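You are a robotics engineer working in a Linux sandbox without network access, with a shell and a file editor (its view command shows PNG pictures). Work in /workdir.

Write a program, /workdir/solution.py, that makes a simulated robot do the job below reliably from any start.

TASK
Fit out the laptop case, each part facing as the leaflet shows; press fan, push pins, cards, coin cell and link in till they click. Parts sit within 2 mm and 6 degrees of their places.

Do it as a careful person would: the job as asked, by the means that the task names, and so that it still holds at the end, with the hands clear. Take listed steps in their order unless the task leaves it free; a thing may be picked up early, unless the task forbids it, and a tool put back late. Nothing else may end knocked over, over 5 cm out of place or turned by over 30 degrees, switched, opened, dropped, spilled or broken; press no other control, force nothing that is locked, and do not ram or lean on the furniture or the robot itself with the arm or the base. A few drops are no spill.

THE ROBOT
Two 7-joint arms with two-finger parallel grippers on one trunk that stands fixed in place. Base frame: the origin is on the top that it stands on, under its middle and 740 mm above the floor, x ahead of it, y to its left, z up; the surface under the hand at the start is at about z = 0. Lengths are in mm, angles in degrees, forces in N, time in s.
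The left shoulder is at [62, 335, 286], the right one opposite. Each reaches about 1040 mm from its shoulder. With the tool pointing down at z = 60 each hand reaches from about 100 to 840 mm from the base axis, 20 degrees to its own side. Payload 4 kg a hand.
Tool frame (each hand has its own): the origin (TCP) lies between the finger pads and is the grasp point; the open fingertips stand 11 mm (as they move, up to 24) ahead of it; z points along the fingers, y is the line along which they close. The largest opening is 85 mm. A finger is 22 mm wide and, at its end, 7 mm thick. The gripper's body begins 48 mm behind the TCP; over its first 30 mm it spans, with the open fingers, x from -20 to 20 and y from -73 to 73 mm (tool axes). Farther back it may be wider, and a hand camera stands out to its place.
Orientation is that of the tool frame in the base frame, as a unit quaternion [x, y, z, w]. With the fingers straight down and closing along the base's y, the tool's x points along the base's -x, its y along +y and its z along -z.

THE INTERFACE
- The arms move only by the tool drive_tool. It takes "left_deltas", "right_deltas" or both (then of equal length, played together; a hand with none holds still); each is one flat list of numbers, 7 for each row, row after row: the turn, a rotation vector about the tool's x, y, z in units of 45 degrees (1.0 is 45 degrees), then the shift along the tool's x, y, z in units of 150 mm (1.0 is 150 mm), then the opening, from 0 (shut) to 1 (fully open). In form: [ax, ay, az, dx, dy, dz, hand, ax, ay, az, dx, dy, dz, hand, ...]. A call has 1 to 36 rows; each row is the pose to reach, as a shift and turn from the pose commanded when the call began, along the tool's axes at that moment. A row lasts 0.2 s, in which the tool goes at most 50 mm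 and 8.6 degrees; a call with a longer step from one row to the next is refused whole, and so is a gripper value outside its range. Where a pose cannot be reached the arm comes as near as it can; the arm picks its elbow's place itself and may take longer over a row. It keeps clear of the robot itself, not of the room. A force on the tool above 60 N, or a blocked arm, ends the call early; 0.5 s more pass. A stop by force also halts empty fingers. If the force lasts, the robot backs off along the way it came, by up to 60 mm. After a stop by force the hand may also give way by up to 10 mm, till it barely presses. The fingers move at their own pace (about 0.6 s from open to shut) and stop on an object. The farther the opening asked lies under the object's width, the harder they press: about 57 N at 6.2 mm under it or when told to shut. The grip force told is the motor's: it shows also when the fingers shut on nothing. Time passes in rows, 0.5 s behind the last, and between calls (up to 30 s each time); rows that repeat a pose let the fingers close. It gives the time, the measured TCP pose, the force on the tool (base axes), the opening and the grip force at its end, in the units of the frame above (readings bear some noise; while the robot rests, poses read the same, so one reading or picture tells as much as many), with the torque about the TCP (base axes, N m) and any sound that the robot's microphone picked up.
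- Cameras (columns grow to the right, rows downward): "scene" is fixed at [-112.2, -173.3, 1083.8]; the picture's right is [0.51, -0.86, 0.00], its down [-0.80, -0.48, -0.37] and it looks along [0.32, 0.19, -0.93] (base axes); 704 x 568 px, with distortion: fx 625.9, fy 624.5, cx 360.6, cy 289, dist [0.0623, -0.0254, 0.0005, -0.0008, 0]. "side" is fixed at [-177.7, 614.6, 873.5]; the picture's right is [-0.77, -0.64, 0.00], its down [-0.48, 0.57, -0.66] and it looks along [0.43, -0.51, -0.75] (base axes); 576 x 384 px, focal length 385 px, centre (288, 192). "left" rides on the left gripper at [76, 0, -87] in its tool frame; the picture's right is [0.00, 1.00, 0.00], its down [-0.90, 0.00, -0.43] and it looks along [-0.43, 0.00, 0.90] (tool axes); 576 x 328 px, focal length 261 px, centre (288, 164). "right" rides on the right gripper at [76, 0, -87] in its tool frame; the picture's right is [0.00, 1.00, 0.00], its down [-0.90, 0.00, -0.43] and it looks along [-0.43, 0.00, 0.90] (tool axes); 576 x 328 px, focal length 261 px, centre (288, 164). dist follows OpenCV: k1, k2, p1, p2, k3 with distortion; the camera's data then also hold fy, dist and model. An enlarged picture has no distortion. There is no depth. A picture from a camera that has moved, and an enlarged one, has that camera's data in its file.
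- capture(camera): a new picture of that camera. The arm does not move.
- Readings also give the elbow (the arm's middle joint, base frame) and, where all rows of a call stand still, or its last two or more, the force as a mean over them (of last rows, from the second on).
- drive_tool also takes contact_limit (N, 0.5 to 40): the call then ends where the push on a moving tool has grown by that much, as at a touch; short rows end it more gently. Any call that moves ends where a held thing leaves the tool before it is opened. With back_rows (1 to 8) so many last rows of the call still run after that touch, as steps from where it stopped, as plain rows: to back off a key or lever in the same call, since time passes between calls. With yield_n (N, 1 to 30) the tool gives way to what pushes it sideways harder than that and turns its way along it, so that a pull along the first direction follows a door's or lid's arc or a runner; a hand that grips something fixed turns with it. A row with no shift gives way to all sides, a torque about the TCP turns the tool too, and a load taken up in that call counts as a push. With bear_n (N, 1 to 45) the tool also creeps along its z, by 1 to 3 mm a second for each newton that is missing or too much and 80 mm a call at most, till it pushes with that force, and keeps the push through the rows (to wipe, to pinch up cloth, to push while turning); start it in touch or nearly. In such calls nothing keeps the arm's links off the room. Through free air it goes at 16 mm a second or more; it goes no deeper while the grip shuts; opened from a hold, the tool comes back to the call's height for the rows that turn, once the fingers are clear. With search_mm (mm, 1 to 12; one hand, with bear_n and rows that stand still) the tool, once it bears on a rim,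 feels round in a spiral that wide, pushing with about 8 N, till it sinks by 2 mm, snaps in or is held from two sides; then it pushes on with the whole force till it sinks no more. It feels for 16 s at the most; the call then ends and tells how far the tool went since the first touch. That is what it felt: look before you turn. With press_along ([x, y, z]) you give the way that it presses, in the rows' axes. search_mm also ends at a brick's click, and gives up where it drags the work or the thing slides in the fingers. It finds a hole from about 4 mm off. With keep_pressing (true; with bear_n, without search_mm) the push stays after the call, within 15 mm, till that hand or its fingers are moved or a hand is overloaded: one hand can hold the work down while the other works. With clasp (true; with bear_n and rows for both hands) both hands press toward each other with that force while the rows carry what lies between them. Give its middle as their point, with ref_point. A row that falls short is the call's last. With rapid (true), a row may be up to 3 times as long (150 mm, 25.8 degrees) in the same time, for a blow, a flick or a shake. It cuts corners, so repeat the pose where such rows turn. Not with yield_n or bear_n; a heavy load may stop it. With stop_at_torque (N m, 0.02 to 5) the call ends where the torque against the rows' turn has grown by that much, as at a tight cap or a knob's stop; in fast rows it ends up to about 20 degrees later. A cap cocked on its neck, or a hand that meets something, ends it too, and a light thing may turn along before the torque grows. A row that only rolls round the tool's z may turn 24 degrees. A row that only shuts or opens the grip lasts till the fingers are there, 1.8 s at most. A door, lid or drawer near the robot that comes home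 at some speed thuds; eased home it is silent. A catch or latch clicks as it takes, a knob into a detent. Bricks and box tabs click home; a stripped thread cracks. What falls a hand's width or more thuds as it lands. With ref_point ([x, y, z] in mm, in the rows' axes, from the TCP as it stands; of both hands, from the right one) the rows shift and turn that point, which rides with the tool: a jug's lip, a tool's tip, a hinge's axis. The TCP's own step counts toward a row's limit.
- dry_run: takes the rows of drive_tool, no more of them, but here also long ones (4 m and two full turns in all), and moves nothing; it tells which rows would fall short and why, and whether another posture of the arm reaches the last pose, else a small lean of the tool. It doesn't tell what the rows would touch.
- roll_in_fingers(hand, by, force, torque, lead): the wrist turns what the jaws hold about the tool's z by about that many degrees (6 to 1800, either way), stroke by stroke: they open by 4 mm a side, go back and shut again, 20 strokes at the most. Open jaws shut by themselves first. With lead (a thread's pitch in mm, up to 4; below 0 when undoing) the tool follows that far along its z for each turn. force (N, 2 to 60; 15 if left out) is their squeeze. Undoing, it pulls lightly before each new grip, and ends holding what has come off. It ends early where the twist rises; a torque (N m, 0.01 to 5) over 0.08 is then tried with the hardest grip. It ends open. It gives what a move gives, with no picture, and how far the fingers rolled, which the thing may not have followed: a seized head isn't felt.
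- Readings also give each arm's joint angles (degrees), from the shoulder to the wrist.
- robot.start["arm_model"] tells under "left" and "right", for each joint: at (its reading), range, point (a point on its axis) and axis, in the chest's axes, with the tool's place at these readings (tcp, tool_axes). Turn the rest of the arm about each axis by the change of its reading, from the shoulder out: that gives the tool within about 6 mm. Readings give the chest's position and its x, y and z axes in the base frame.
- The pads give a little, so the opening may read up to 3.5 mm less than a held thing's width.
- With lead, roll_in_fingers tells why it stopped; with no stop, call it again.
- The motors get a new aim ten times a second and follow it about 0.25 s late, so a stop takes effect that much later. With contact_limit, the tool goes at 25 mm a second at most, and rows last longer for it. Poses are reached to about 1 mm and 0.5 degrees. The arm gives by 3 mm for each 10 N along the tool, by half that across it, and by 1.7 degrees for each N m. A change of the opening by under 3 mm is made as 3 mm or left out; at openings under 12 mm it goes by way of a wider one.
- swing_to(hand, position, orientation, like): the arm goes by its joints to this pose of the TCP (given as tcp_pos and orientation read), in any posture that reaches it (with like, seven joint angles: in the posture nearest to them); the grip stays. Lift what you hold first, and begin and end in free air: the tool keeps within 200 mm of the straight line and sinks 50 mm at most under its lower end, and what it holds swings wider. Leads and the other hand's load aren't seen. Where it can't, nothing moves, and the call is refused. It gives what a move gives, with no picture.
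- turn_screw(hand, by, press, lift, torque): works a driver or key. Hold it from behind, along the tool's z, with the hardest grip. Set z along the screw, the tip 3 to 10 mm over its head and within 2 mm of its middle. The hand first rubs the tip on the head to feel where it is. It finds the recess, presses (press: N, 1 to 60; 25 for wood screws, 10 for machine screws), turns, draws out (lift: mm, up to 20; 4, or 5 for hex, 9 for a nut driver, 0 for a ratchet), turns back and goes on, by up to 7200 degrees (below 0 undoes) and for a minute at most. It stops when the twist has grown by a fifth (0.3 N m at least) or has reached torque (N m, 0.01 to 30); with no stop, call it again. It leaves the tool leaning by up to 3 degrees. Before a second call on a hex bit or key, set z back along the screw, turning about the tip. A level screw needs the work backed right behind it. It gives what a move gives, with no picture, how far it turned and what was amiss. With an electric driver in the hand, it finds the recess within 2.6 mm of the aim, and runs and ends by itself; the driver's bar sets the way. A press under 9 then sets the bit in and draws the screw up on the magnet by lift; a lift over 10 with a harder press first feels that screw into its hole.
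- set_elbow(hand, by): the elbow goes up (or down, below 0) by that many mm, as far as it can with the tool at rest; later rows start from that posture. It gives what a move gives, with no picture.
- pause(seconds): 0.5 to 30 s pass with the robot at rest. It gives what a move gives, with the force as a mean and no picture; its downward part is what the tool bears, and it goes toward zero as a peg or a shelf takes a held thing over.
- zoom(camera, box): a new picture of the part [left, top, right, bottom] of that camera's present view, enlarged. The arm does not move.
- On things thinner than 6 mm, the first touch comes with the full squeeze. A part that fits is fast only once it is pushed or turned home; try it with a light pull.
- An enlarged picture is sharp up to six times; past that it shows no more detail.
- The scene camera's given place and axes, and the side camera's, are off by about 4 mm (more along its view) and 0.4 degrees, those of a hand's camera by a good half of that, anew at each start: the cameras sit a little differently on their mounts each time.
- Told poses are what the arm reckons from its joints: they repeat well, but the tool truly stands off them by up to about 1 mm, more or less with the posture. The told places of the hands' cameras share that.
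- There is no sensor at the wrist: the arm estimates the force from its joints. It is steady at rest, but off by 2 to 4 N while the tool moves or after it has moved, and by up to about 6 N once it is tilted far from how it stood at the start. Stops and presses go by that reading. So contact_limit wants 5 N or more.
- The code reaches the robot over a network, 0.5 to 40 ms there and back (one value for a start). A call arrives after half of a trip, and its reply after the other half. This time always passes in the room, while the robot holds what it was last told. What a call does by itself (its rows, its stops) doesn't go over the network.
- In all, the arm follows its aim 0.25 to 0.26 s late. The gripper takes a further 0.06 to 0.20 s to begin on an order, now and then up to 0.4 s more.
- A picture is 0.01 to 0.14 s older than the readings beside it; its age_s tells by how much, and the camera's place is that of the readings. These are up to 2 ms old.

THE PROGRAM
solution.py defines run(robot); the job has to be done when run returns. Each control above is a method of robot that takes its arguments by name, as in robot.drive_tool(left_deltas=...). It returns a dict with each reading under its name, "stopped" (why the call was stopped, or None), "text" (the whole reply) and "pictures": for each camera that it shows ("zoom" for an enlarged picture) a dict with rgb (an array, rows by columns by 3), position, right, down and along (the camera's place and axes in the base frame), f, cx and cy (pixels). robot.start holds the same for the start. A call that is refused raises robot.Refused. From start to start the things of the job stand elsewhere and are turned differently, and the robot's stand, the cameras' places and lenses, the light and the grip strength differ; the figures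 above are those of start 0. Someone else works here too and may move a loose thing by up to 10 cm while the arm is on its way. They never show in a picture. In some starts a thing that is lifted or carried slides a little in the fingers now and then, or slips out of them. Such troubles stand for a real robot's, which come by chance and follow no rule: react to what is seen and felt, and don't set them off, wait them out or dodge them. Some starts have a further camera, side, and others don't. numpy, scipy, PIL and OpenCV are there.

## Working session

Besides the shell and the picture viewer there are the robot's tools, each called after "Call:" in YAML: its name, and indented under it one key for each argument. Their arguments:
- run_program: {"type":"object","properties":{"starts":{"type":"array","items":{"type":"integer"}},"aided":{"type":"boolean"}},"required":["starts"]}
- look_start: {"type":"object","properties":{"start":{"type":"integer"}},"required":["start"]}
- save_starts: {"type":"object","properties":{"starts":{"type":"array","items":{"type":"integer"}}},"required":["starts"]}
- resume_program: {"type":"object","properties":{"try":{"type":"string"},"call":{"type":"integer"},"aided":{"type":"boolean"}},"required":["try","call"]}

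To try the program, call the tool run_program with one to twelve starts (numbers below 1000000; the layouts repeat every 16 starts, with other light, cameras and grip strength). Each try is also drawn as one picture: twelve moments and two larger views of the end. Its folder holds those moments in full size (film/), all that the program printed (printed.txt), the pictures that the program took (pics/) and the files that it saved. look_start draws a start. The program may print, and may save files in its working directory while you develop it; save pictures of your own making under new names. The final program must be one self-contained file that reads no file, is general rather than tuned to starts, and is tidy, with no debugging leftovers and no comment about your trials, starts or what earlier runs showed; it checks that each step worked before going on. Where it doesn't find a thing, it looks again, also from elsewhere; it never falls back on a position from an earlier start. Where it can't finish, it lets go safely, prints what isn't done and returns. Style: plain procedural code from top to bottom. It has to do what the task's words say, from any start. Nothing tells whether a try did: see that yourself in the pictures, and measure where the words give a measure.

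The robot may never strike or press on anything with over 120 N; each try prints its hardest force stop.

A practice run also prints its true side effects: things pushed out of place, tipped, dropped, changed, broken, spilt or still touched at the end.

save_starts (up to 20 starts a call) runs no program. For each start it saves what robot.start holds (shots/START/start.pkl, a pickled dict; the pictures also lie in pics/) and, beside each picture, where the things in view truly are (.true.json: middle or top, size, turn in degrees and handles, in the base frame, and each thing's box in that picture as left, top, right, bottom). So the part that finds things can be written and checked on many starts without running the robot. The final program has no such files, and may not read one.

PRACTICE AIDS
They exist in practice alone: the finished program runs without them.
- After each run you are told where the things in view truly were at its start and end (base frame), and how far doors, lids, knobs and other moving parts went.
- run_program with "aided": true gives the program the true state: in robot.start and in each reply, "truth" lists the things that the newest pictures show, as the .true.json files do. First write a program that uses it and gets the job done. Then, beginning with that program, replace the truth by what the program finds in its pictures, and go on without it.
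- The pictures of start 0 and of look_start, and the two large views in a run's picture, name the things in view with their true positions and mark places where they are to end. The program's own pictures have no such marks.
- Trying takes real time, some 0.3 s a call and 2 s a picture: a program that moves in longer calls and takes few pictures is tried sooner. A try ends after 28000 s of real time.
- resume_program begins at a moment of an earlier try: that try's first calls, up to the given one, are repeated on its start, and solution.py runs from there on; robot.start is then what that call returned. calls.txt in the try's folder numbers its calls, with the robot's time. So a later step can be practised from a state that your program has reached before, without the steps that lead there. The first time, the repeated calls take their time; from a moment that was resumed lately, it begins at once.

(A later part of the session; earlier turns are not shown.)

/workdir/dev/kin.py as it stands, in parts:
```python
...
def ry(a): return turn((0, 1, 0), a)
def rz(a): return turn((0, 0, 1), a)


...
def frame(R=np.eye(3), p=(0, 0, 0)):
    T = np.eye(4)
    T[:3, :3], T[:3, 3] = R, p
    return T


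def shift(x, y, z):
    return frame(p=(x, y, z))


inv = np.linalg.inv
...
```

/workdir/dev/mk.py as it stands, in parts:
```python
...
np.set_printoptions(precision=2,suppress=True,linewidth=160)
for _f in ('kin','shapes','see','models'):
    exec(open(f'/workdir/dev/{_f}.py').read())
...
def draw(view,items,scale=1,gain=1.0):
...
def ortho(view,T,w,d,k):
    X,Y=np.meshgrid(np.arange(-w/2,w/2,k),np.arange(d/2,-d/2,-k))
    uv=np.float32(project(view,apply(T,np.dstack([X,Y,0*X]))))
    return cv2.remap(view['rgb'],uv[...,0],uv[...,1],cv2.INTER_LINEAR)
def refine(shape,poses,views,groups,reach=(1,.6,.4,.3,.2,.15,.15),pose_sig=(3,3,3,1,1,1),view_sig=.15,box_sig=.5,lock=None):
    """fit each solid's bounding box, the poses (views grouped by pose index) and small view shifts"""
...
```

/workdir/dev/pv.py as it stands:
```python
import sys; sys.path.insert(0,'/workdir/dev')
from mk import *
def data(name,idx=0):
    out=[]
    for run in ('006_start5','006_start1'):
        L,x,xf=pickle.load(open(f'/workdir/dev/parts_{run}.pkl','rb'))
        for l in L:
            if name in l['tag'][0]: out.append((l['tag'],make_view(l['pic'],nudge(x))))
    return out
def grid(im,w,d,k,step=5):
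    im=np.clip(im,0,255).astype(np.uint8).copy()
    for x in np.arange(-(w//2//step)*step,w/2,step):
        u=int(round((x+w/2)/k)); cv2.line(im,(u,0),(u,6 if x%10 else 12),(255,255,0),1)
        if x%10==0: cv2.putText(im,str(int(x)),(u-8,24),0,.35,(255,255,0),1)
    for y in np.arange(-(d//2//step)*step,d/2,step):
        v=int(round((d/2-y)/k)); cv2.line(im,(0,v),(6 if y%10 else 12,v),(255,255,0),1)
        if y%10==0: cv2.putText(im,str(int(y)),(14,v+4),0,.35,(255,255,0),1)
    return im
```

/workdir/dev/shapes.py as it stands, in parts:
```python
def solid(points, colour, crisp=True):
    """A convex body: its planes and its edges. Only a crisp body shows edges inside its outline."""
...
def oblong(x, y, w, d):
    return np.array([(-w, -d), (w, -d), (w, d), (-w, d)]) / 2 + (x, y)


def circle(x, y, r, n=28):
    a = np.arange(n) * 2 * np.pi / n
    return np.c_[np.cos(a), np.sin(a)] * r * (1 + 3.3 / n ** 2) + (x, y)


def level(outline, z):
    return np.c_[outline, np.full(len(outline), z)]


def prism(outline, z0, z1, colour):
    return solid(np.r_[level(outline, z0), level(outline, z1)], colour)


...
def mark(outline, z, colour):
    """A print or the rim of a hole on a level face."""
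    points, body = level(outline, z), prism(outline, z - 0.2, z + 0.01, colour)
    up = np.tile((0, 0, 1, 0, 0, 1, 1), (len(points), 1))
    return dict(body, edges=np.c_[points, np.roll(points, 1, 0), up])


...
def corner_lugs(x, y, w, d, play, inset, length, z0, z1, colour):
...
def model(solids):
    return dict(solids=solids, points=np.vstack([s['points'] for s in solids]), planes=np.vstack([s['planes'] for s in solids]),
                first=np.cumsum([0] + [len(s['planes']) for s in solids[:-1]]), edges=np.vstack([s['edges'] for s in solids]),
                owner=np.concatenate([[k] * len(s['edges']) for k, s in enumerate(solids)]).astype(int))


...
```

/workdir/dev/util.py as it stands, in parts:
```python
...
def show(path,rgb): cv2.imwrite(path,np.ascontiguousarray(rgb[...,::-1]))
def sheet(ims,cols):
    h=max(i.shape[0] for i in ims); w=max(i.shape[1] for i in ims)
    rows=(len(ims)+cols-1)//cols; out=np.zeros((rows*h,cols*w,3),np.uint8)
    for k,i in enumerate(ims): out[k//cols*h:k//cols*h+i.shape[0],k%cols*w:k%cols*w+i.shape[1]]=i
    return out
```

```bash
cd /workdir; cat >> dev/pv.py <<'E'
P0={'touch':((432,-53),-90),'port':((408,-187),-90),'memory':((363,-44),-90),'storage':((237,-49),-90),'coin':((312,-200),-90),'radio':((312,-138),-90),'link':((240,-160),-90),
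 'battery':((342,146),-92),'speaker':((148,188),-92),'hinge':((172,93),-92),'heat':((256,193),-92),'fan':((252,73),-92),'pin':((437,-259),41),'holder':((185,-150),-90)}
def near(name,r=15):
    p,yaw=P0[name]
    return [(t,v) for t,v in data(name) if np.hypot(t[3][0]-p[0],t[3][1]-p[1])<r]
def orth(name,z,w,d,k,which=(0,1,2,3),r=15,cols=2,gain=1.2,T=None):
    p,yaw=P0[name]; T=frame(rz(yaw),(*p,z)) if T is None else T@shift(0,0,z)
    D=near(name,r)
    ims=[grid(ortho(D[i][1],T,w,d,k)*gain,w,d,k) for i in which]
    show('/workdir/pics/o.png',sheet(ims,cols))
E
python3 - <<'E'
import sys; sys.path.insert(0,'/workdir/dev')
from pv import *
orth('port',14.6,64,100,.14,(0,1,3),cols=3,gain=1.4)
E
```

```text
(no output)
```

View /workdir/pics/o.png

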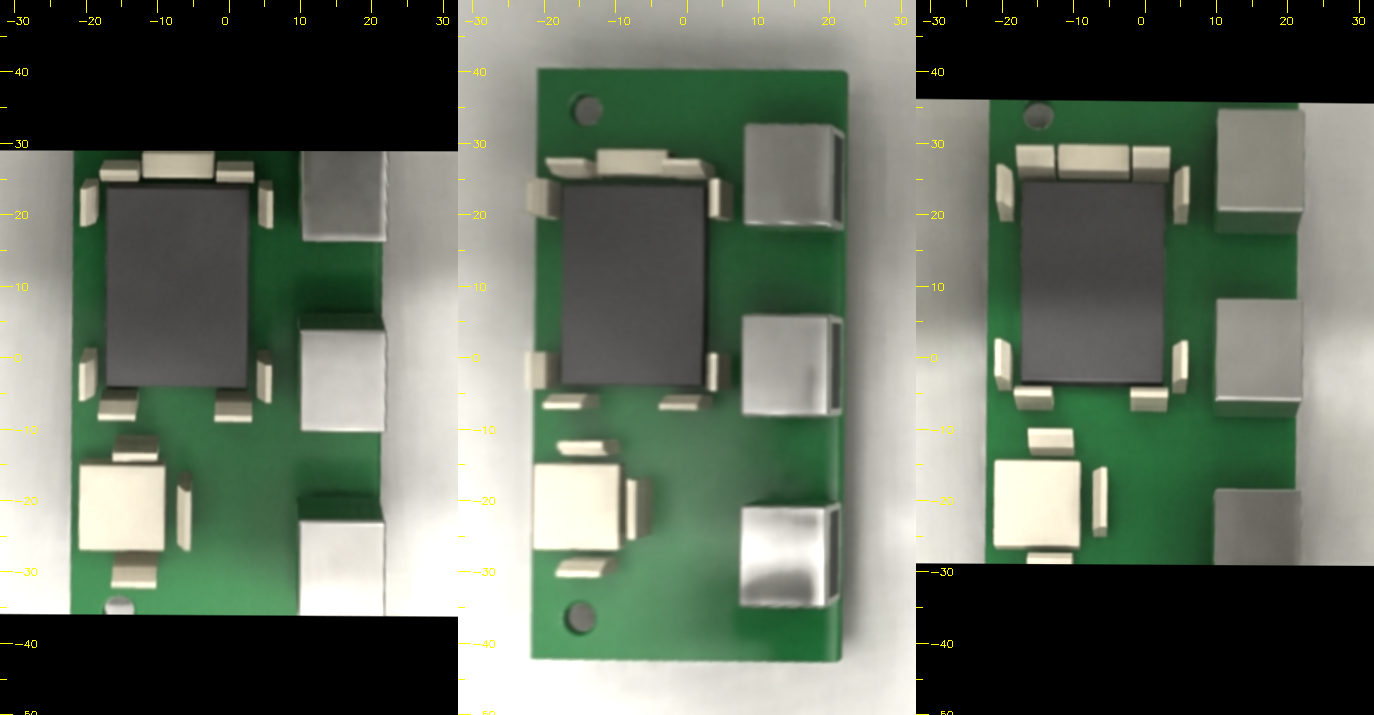

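```bash
cd /workdir; python3 - <<'E'
import sys; sys.path.insert(0,'/workdir/dev')
from pv import *
ims=[]
def o(name,z,w,d,k,i,gain=1.3,r=15):
    p,yaw=P0[name]; return grid(ortho(near(name,r)[i][1],frame(rz(yaw),(*p,z)),w,d,k)*gain,w,d,k)
ims=[o('touch',12.3,96,50,.14,0),o('touch',12.3,96,50,.14,1),o('memory',12.3,96,50,.14,0),o('memory',12.3,96,50,.14,1),o('storage',12.3,96,40,.14,0),o('storage',12.3,96,40,.14,1)]
show('pics/o.png',sheet(ims,2))
ims=[o(n,12.3,56,40,.12,i) for n in('radio','coin','link') for i in (0,1,4)]
show('pics/o2.png',sheet(ims,3))
E
```

```text
(no output)
```

View /workdir/pics/o.png

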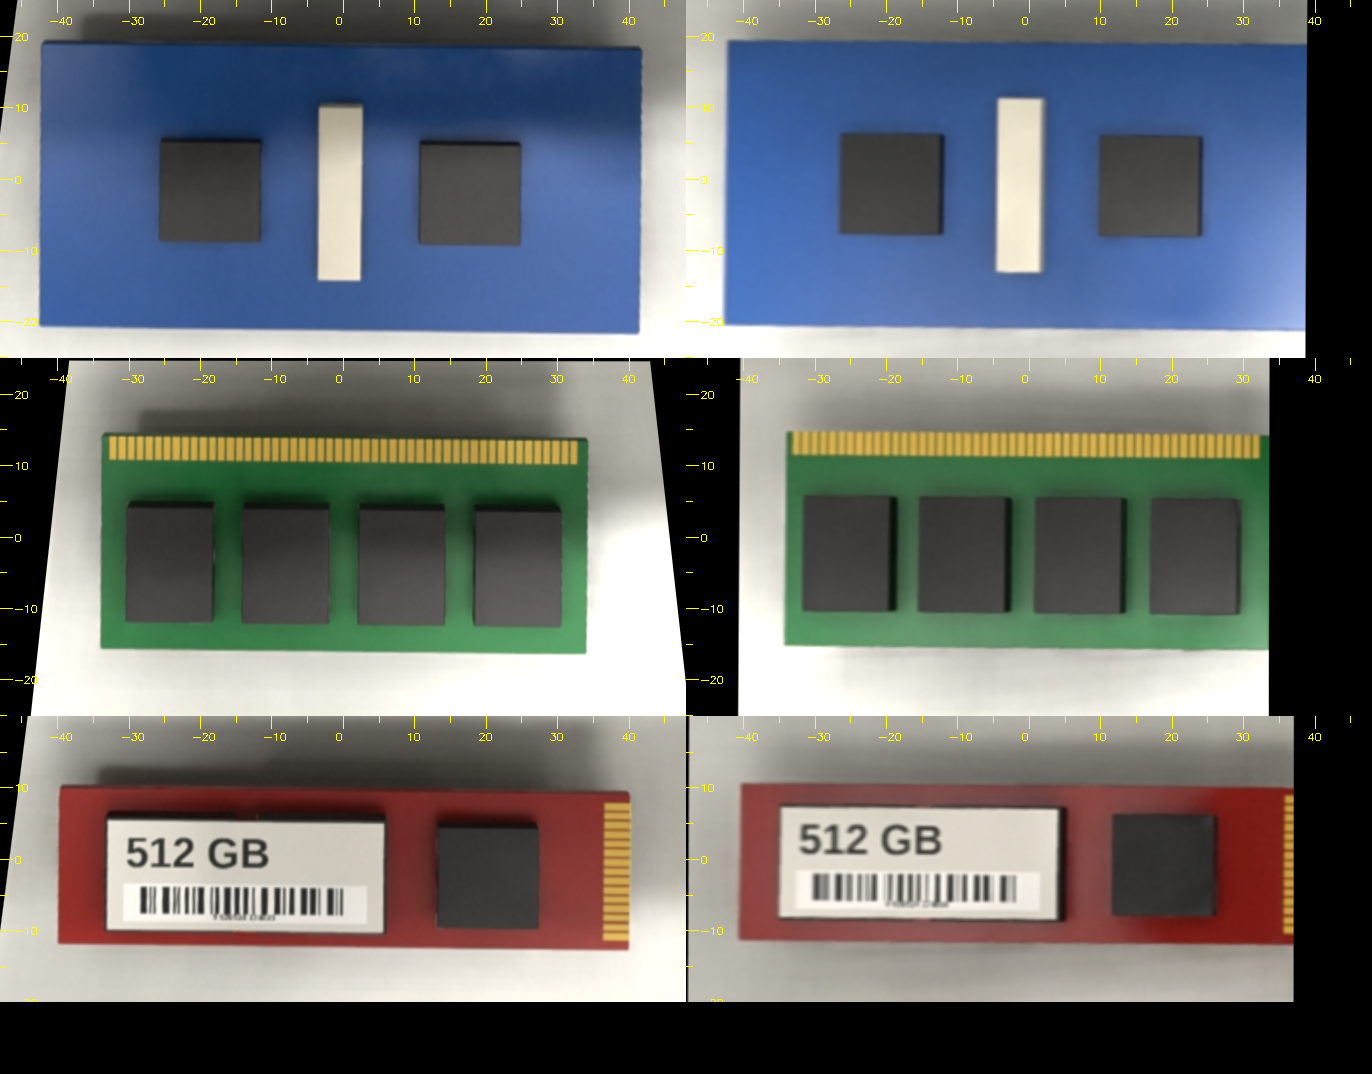

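View /workdir/pics/o2.png

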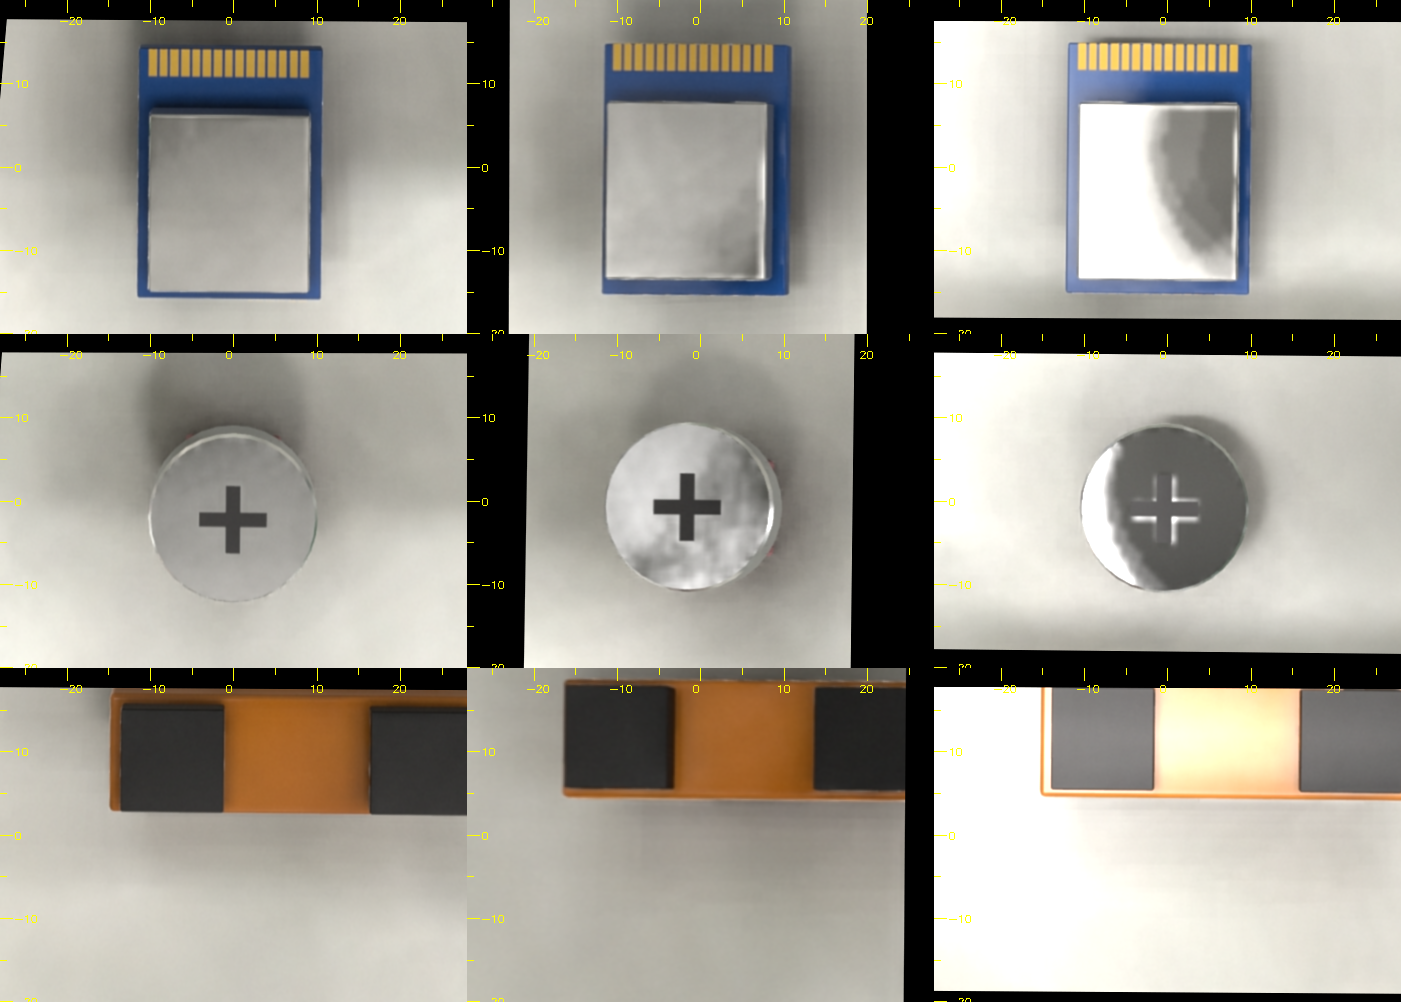

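```bash
cd /workdir; python3 - <<'E'
import sys; sys.path.insert(0,'/workdir/dev')
from pv import *
def o(name,z,w,d,k,i,gain=1.3,r=15):
    p,yaw=P0[name]; return grid(ortho(near(name,r)[i][1],frame(rz(yaw),(*p,z)),w,d,k)*gain,w,d,k)
ims=[o('heat',18,130,76,.19,i) for i in range(5)]+[o('battery',19,240,76,.35,2,r=80)]
show('pics/o.png',sheet(ims,2))
ims=[o('hinge',15,50,34,.11,i) for i in range(5)]+[o('pin',5,50,34,.11,0)]+[o('fan',22,66,60,.145,i) for i in (0,1,4)]
show('pics/o2.png',sheet(ims,3))
ims=[o('speaker',15,36,80,.13,i) for i in range(5)]
a=sheet(ims,5); ims=[o('battery',19,240,70,.174,i,r=80) for i in (0,2)]
b=np.maximum(*ims)
show('pics/o3.png',sheet([a,b],1))
E
```

```text
(no output)
```

View /workdir/pics/o.png

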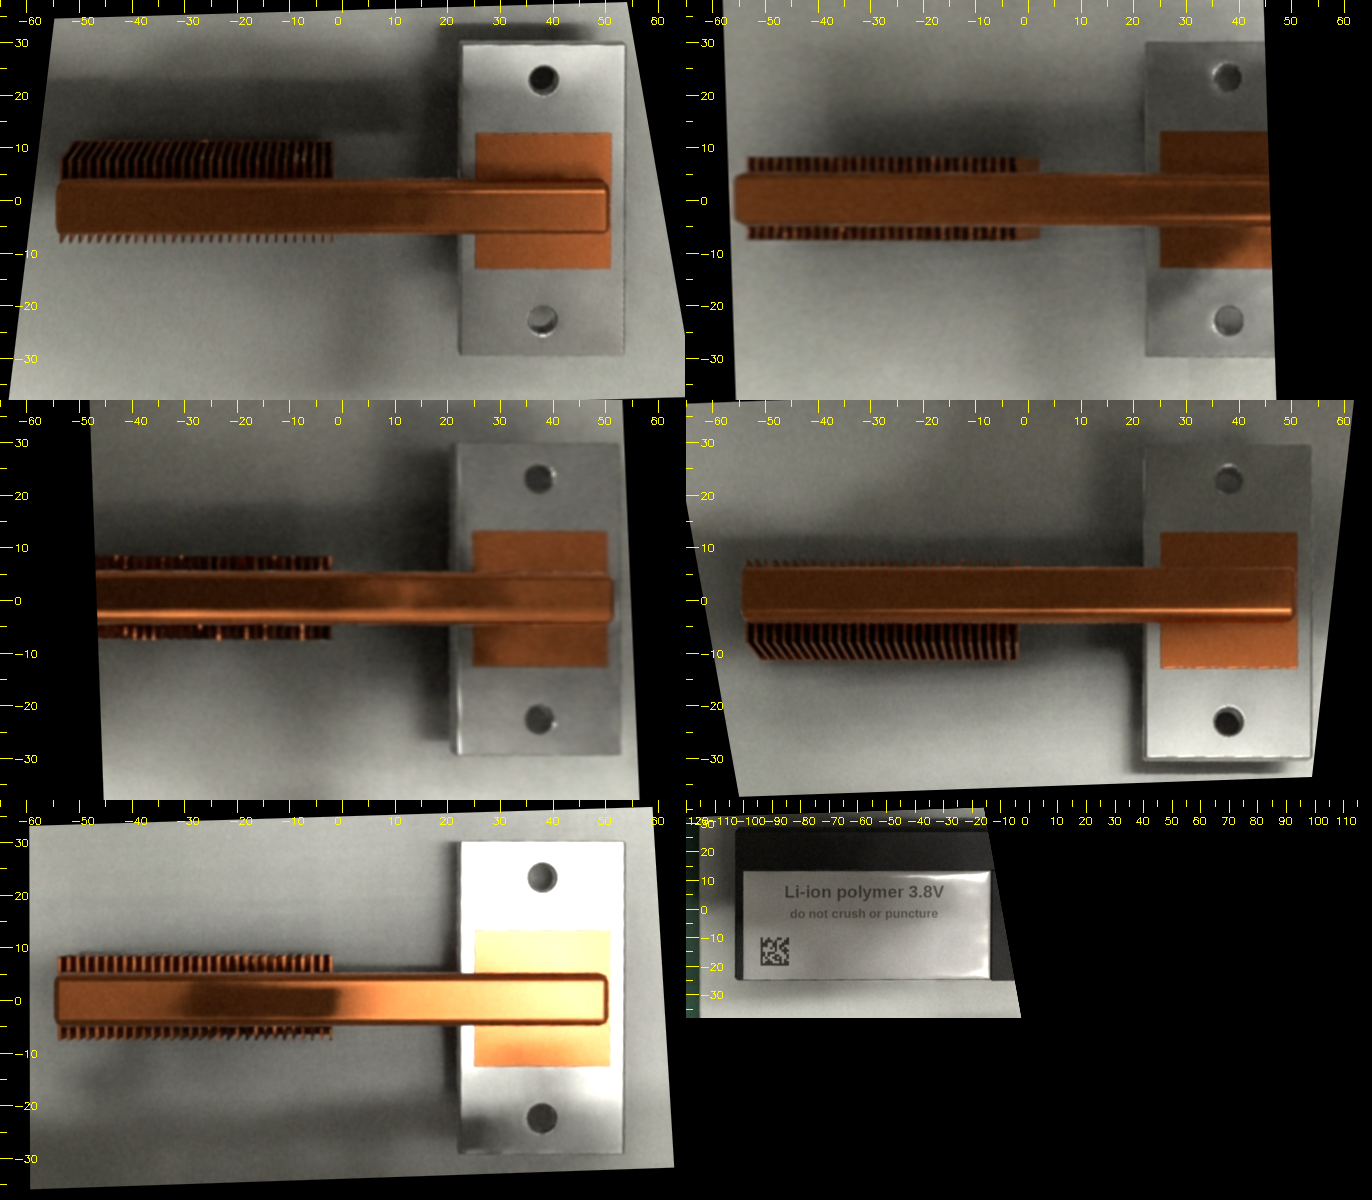

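View /workdir/pics/o2.png

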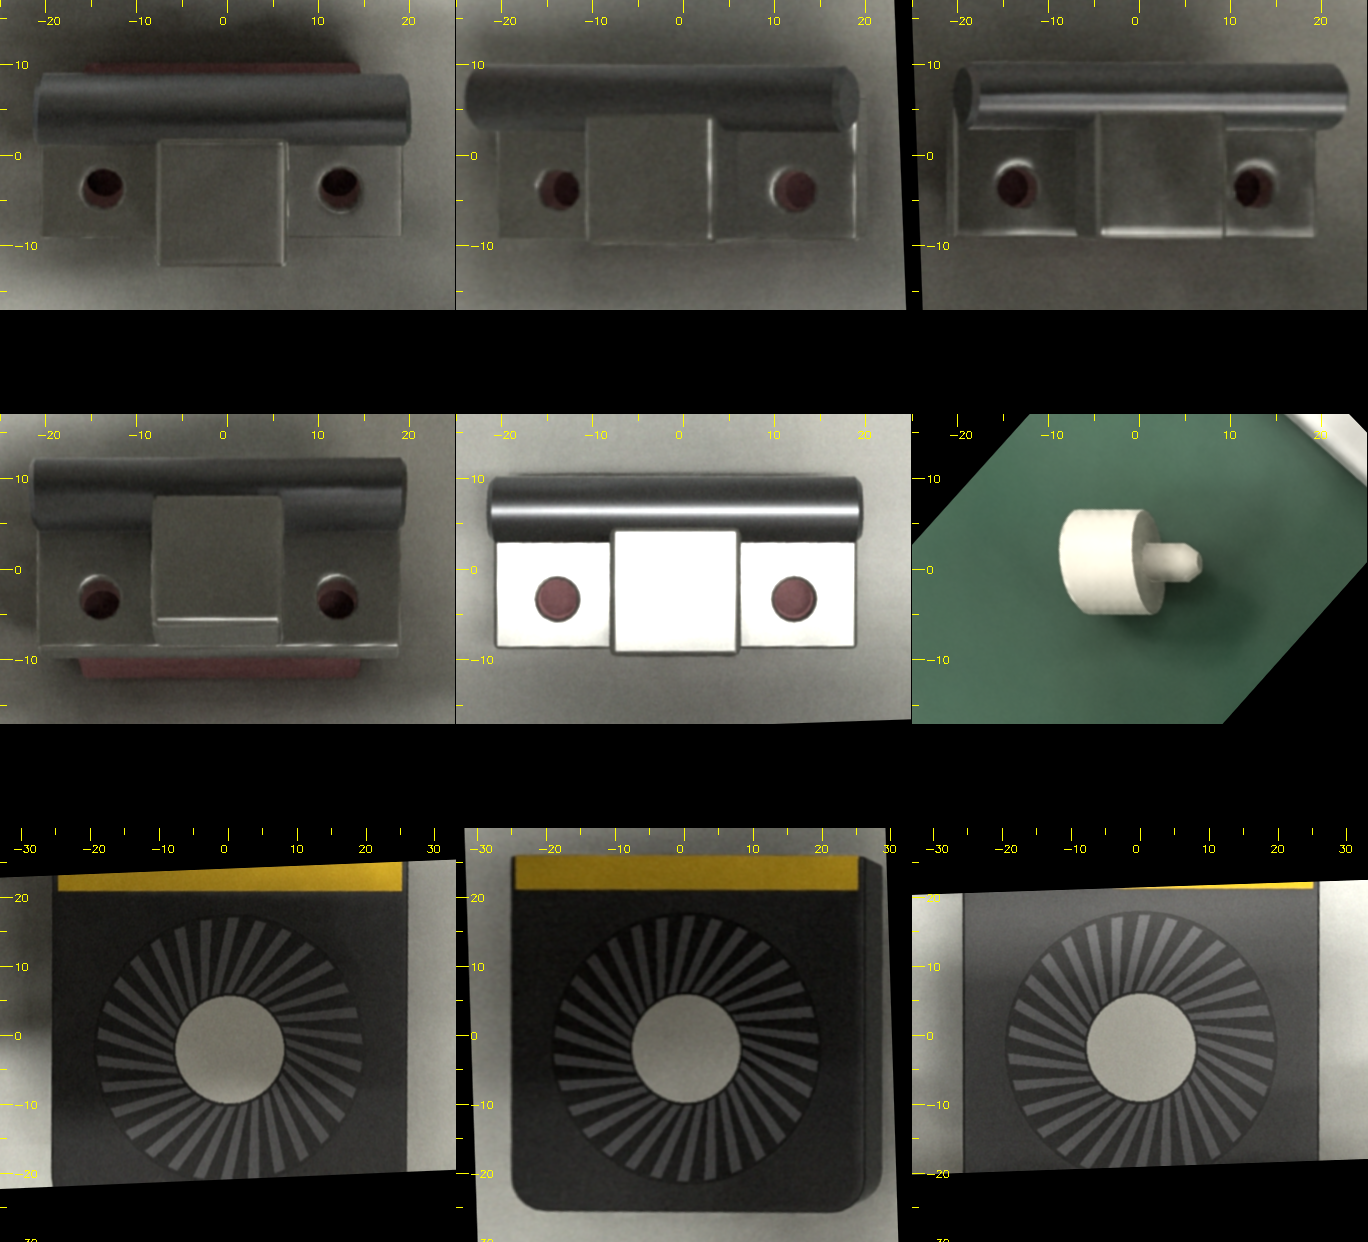

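View /workdir/pics/o3.png

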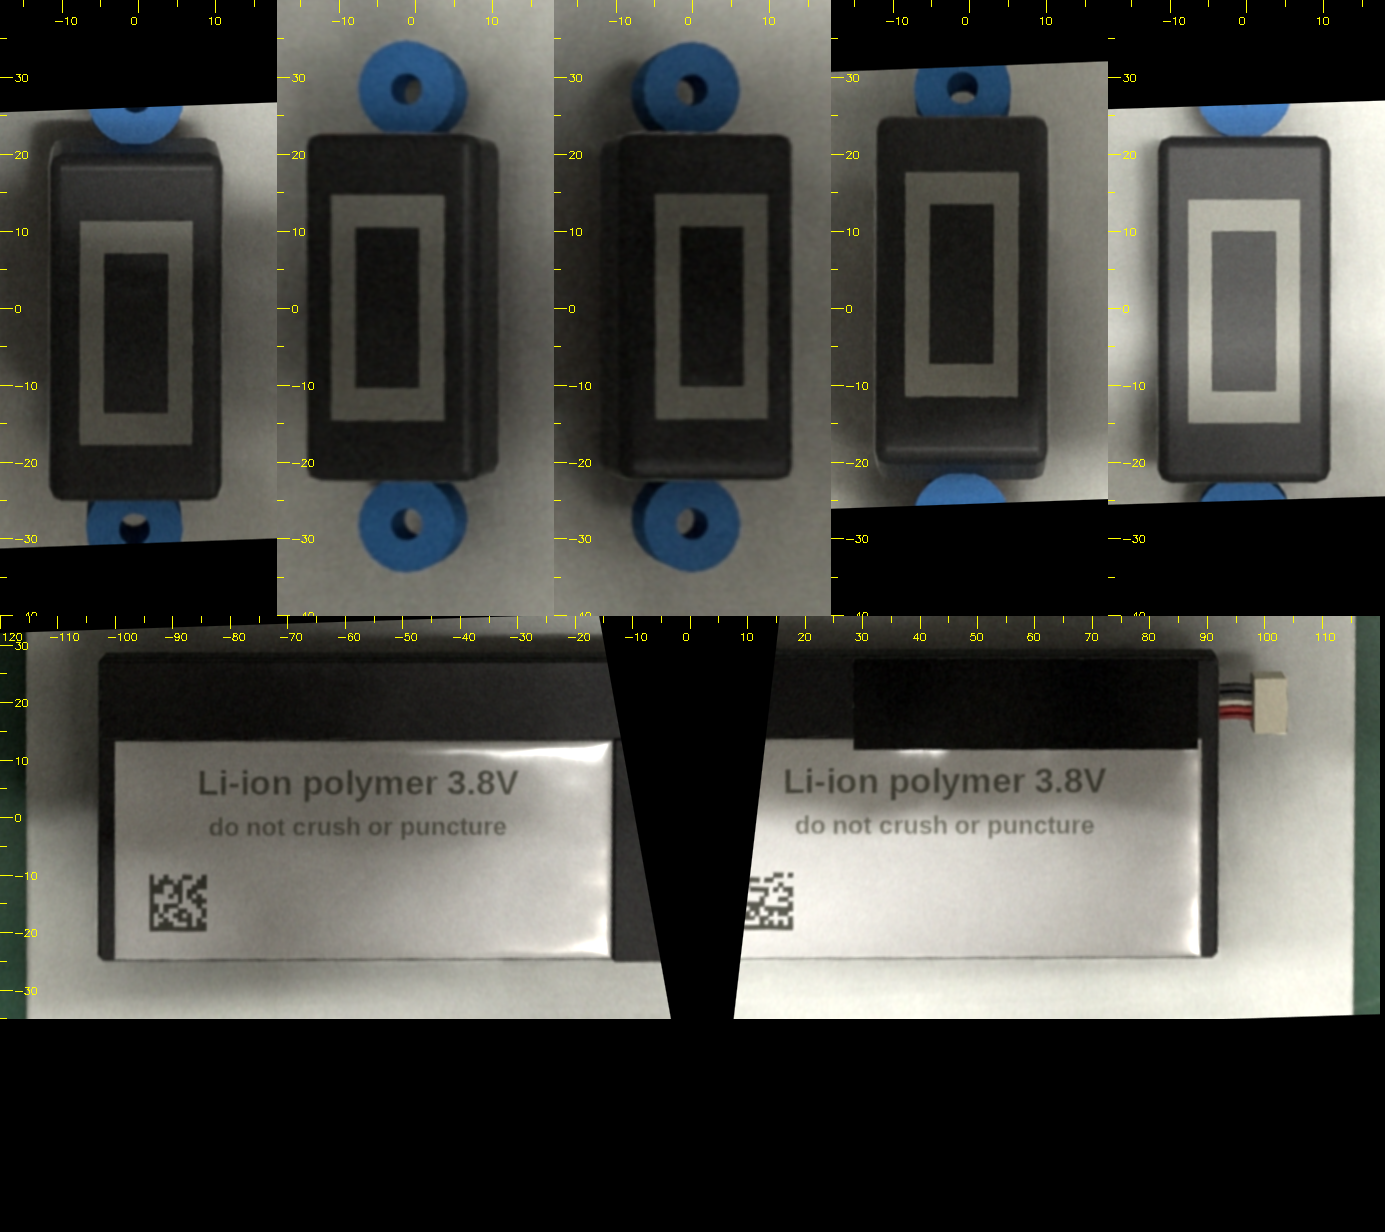

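```bash
cd /workdir; cat > dev/parts.py <<'E'
def rounded(w, d, radii):
    """An oblong's outline with its corners rounded, counterclockwise from the upper right."""
    out = []
    for k, ((u, v), r) in enumerate(zip(((1, 1), (-1, 1), (-1, -1), (1, -1)), radii)):
        a = np.radians(90 * k + np.linspace(0, 90, 5))
        out += list(np.c_[u * (w / 2 - r) + r * np.cos(a), v * (d / 2 - r) + r * np.sin(a)])
    return np.array(out)


def bevelled(x, y, r, z0, z1, bevel, colour):
    rings = ((r - bevel, z0), (r, z0 + bevel), (r, z1 - bevel), (r - bevel, z1))
    return solid(np.vstack([level(circle(x, y, q), z) for q, z in rings]), colour, False)


SHAPES = dict(
    speaker=[box(0, 0, 22, 44, 0, 9, 'black', 1.2), mark(oblong(0, 0, 14.5, 28.3), 9, 'grey'), mark(oblong(0, 0, 8.2, 20.2), 9.02, 'black')]
    + [s for y in (-28, 28) for s in (prism(circle(0, y, 6), 0, 4, 'blue'), mark(circle(0, y, 2.1), 4, 'any'))],
    hinge=[box(0, 3.5, 40, 18, 0, 2, 'metal'), box(0, 1, 14, 13, 2, 9, 'metal'),
           solid([(x, y, z) for x in (-20, 20) for y, z in circle(10, 5.5, 3.5)], 'dark')]
    + [mark(circle(x, 0, 2.2), 2, 'any') for x in (-13, 13)],
    port=[box(0, 0, 44, 84, 0, 1.6, 'green'), box(-7, 11.5, 20, 28, 1.6, 3.4, 'dark'), box(-7, 28.75, 10, 3.5, 1.6, 3.9, 'white'),
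          box(-14.5, -20, 12, 12, 1.6, 3.8, 'white'), lug(-6.7, -20, 180, 8, 1.6, 6.6, 'white')]
    + [lug(-12.5, -20 + 7.3 * v, -90 * v, 6, 1.6, 6.6, 'white') for v in (-1, 1)] + corner_lugs(-7, 11.5, 22, 30, 0.25, 3, 5, 1.6, 6.2, 'white')
    + [box(16.5, y, 12, 14, 1.6, 7.1, 'metal') for y in (-27, 0, 27)] + [mark(circle(-15, y, 2.1), 1.6, 'any') for y in (-36, 36)],
    touchpad=[box(0, 0, 84, 40, 0, 1.6, 'blue'), box(0, 0, 6, 24, 1.6, 3.2, 'white')] + [box(x, 0, 14, 14, 1.6, 3.2, 'dark') for x in (-18, 18)],
    fan=[prism(rounded(52, 52, (1, 1, 5, 5)), 0, 9, 'black'), mark(oblong(0, 23.4, 50, 4.8), 9, 'yellow'), mark(circle(0, -2, 8), 9, 'grey')],
    sink=[box(0, 0, 32, 60, 0, 2, 'metal'), mark(oblong(0, 0, 26, 26), 2, 'orange'), box(-40, 0, 104, 10, 2, 6.4, 'orange', 0.8),
          box(-66, 0, 52, 15.4, -5.8, 3, 'orange')] + [mark(circle(0, y, 2.6), 2, 'any') for y in (-23, 23)],
    pin=[prism(circle(0, 0, 5.5), 0, 8, 'white'), solid(np.vstack([level(circle(0, 0, r, 16), z) for r, z in ((2.1, 0), (2.1, -4.4), (1.1, -6))]), 'white', False)],
    memory=[box(0, 0, 68, 30, 0, 1.6, 'green'), mark(oblong(0, 13.3, 66, 3.2), 1.6, 'yellow')] + [box(x, -2, 12, 16, 1.6, 3.6, 'dark') for x in (-24, -8, 8, 24)],
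    coin=[bevelled(0, 0, 10, 0, 3.2, 0.3, 'metal'), mark(oblong(0, 0, 8, 1.7), 3.2, 'black'), mark(oblong(0, 0, 1.7, 8), 3.2, 'black')],
    storage=[box(0, 0, 80, 22, 0, 1.6, 'red'), mark(oblong(38.2, 0, 3.4, 19), 1.6, 'yellow'), box(20, 0, 14, 14, 1.6, 3.4, 'dark'),
             box(-13.5, 0, 39, 16, 1.6, 3.6, 'dark'), mark(oblong(-13.5, 0, 38, 15), 3.6, 'white')],
    link=[box(0, 0, 44, 14, 0, 3, 'orange')] + [box(x, 0, 12, 12, 3, 6, 'black') for x in (-14.5, 14.5)],
    radio=[box(0, 0, 22, 30, 0, 1.6, 'blue'), mark(oblong(0, 13.3, 19, 3.2), 1.6, 'yellow'), box(0, -3, 19, 21, 1.6, 3.6, 'metal')],
    battery=[box(0, 0, 196, 54, 0, 6, 'black', 0.6), box(106.5, 18, 6, 10, 1, 5, 'white'), mark(oblong(64, 18, 60, 16), 6.05, 'black')]
    + [mark(oblong(x, -7.5, 87, 38), 6, 'white') for x in (-51.5, 51.5)])
SHAPES = {name: model(solids) for name, solids in SHAPES.items()}
E
sed -i "s/('kin','shapes','see','models')/('kin','shapes','see','models','parts')/" dev/mk.py
cat > dev/rp.py <<'E'
import sys; sys.path.insert(0,'/workdir/dev')
from pv import *
I={'speaker':('speaker',(0,0,13)),'hinge':('hinge',(-.7,-3.4,13)),'port':('port',(0,-.5,10.7)),'touchpad':('touch',(0,-.5,10.7)),'fan':('fan',(0,0,13)),'sink':('heat',(38,0,16)),
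 'memory':('memory',(0,-.5,10.7)),'coin':('coin',(0,0,10.7)),'storage':('storage',(0,-.5,10.7)),'link':('link',(7.5,11.5,10.7)),'radio':('radio',(0,0,10.7)),'battery':('battery',(-5,1,13)),'pin':('pin',(0,0,0))}
def go(name,show_=True):
    key,off=I[name]; p,yaw=P0[key]; T=frame(rz(yaw),(*p,0))@shift(*off)
    if name=='pin': T=T@frame(ry(-90),(1,0,3.2))
    V=[v for t,v in near(key,80 if name=='battery' else 15)]; sh=SHAPES[name]
    T,s=fit(sh,T,V,(3,3,3,1,1,3) if name!='pin' else (3,3,3,10,10,10),reach=2)
    Ts=[]
    for v in V:
        Ti,si=fit(sh,T,[v],(1,1,.3,.05,.05,.5),reach=1.2); v['T']=T@inv(Ti)@v['T']; Ts.append((gap(T,Ti),si[0]))
    print('==',name,T[:3,3],np.round([t[1] for t in Ts],2))
    T,=refine(sh,[T],V,[0]*len(V),view_sig=.4,pose_sig=(.01,.01,2,.5,.5,.5),box_sig=.7)
    return sh,T,V
if __name__=='__main__':
    ims=[]
    for n in sys.argv[1:]:
        sh,T,V=go(n); ims+=[draw(v,[(sh,T)],gain=1.3) for v in (V[0],V[1],V[-1])]
    show('pics/o.png',sheet(ims,3))
E
python3 dev/rp.py speaker hinge fan sink battery
```

```text
== speaker [148.13 188.8   12.13] [0.95 0.77 0.9  0.96 1.  ]
 0 black  c    0.11    0.02  size  21.81  43.95  z  0.06  8.88   was 0.0 0.0 | 22.0 44.0 | 0.0 9.0
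 1 grey   c    0.08   -0.01  size  14.18  28.22  z  8.81?  9.23   was 0.0 0.0 | 14.5 28.3 | 8.8 9.0
 2 black  c    0.07   -0.01  size   8.07  20.14  z  8.83?  9.32   was 0.0 0.0 | 8.2 20.2 | 8.8 9.0
 3 blue   c    0.11  -28.15  size  12.56  12.48  z  0.06?  3.95   was 0.0 -28.0 | 12.1 12.1 | 0.0 4.0
 4 any    c    0.10  -28.14  size   3.97   4.11  z  3.80?  3.92   was 0.0 -28.0 | 4.2 4.2 | 3.8 4.0
 5 blue   c    0.12   28.26  size  12.54  12.54  z -0.12?  3.89   was 0.0 28.0 | 12.1 12.1 | 0.0 4.0
 6 any    c    0.15   28.27  size   4.00   4.05  z  3.79?  3.86   was 0.0 28.0 | 4.2 4.2 | 3.8 4.0
== hinge [168.41  93.99  13.55] [0.64 0.61 0.75 0.8  0.82]
 0 metal  c   -0.06    3.53  size  39.43  17.70  z  1.55  2.10   was 0.0 3.5 | 40.0 18.0 | 0.0 2.0
 1 metal  c   -0.08    1.27  size  13.93  13.10  z  1.95  8.41   was 0.0 1.0 | 14.0 13.0 | 2.0 9.0
 2 dark   c    0.17    9.84  size  39.77   7.44  z  2.35  7.64   was 0.0 10.0 | 40.0 7.0 | 2.0 9.0
 3 any    c  -13.04   -0.08  size   4.84   4.63  z  1.80?  2.05   was -13.0 0.0 | 4.4 4.4 | 1.8 2.0
 4 any    c   13.04   -0.03  size   4.73   4.69  z  1.80?  1.95   was 13.0 0.0 | 4.4 4.4 | 1.8 2.0
== fan [252.38  72.89  12.19] [0.95 0.9  0.84 0.99 1.  ]
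 0 black  c    0.01   -0.15  size  51.99  52.21  z  0.27  8.44   was 0.0 0.0 | 52.0 52.0 | 0.0 9.0
 1 yellow c   -0.01   23.33  size  49.96   5.04  z  8.80?  9.11   was 0.0 23.4 | 50.0 4.8 | 8.8 9.0
 2 grey   c    0.00   -2.23  size  15.84  15.70  z  8.81?  9.22   was 0.0 -2.0 | 16.1 16.1 | 8.8 9.0
== sink [254.87 154.99  15.52] [0.65 0.81 0.83 0.7  0.81]
 0 metal  c   -0.16    0.00  size  31.33  59.65  z -0.66  2.29   was 0.0 0.0 | 32.0 60.0 | 0.0 2.0
 1 orange c    0.11    0.02  size  26.19  26.12  z  1.82?  2.34   was 0.0 0.0 | 26.0 26.0 | 1.8 2.0
 2 orange c  -40.12    0.08  size 104.17   9.95  z  3.41  5.51   was -40.0 0.0 | 104.0 10.0 | 2.0 6.4
 3 orange c  -65.93   -0.03  size  51.69  15.78  z -5.81  2.56   was -66.0 0.0 | 52.0 15.4 | -5.8 3.0
 4 any    c    0.14  -22.96  size   5.74   5.64  z  1.80?  1.98   was 0.0 -23.0 | 5.2 5.2 | 1.8 2.0
 5 any    c    0.22   22.97  size   5.76   5.52  z  1.80?  1.99?   was 0.0 23.0 | 5.2 5.2 | 1.8 2.0
== battery [343.35 151.83  11.36] [0.68 0.66 0.78 0.59 0.62 0.66 0.55 0.53 0.72 0.6  0.52 0.82 0.78 0.74 0.8 ]
 0 black  c   -0.02   -0.22  size 195.79  53.19  z -1.43  6.10   was 0.0 0.0 | 196.0 54.0 | 0.0 6.0
 1 white  c  107.04   17.30  size   5.57   9.66  z  1.41?  4.94   was 106.5 18.0 | 6.0 10.0 | 1.0 5.0
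 2 black  c   64.11   18.25  size  59.96  15.85  z  5.90?  7.08   was 64.0 18.0 | 60.0 16.0 | 5.8 6.1
 3 white  c  -51.16   -7.38  size  87.54  38.44  z  5.79?  5.90   was -51.5 -7.5 | 87.0 38.0 | 5.8 6.0
 4 white  c   50.99   -7.43  size  87.67  38.32  z  5.80?  6.01   was 51.5 -7.5 | 87.0 38.0 | 5.8 6.0
```

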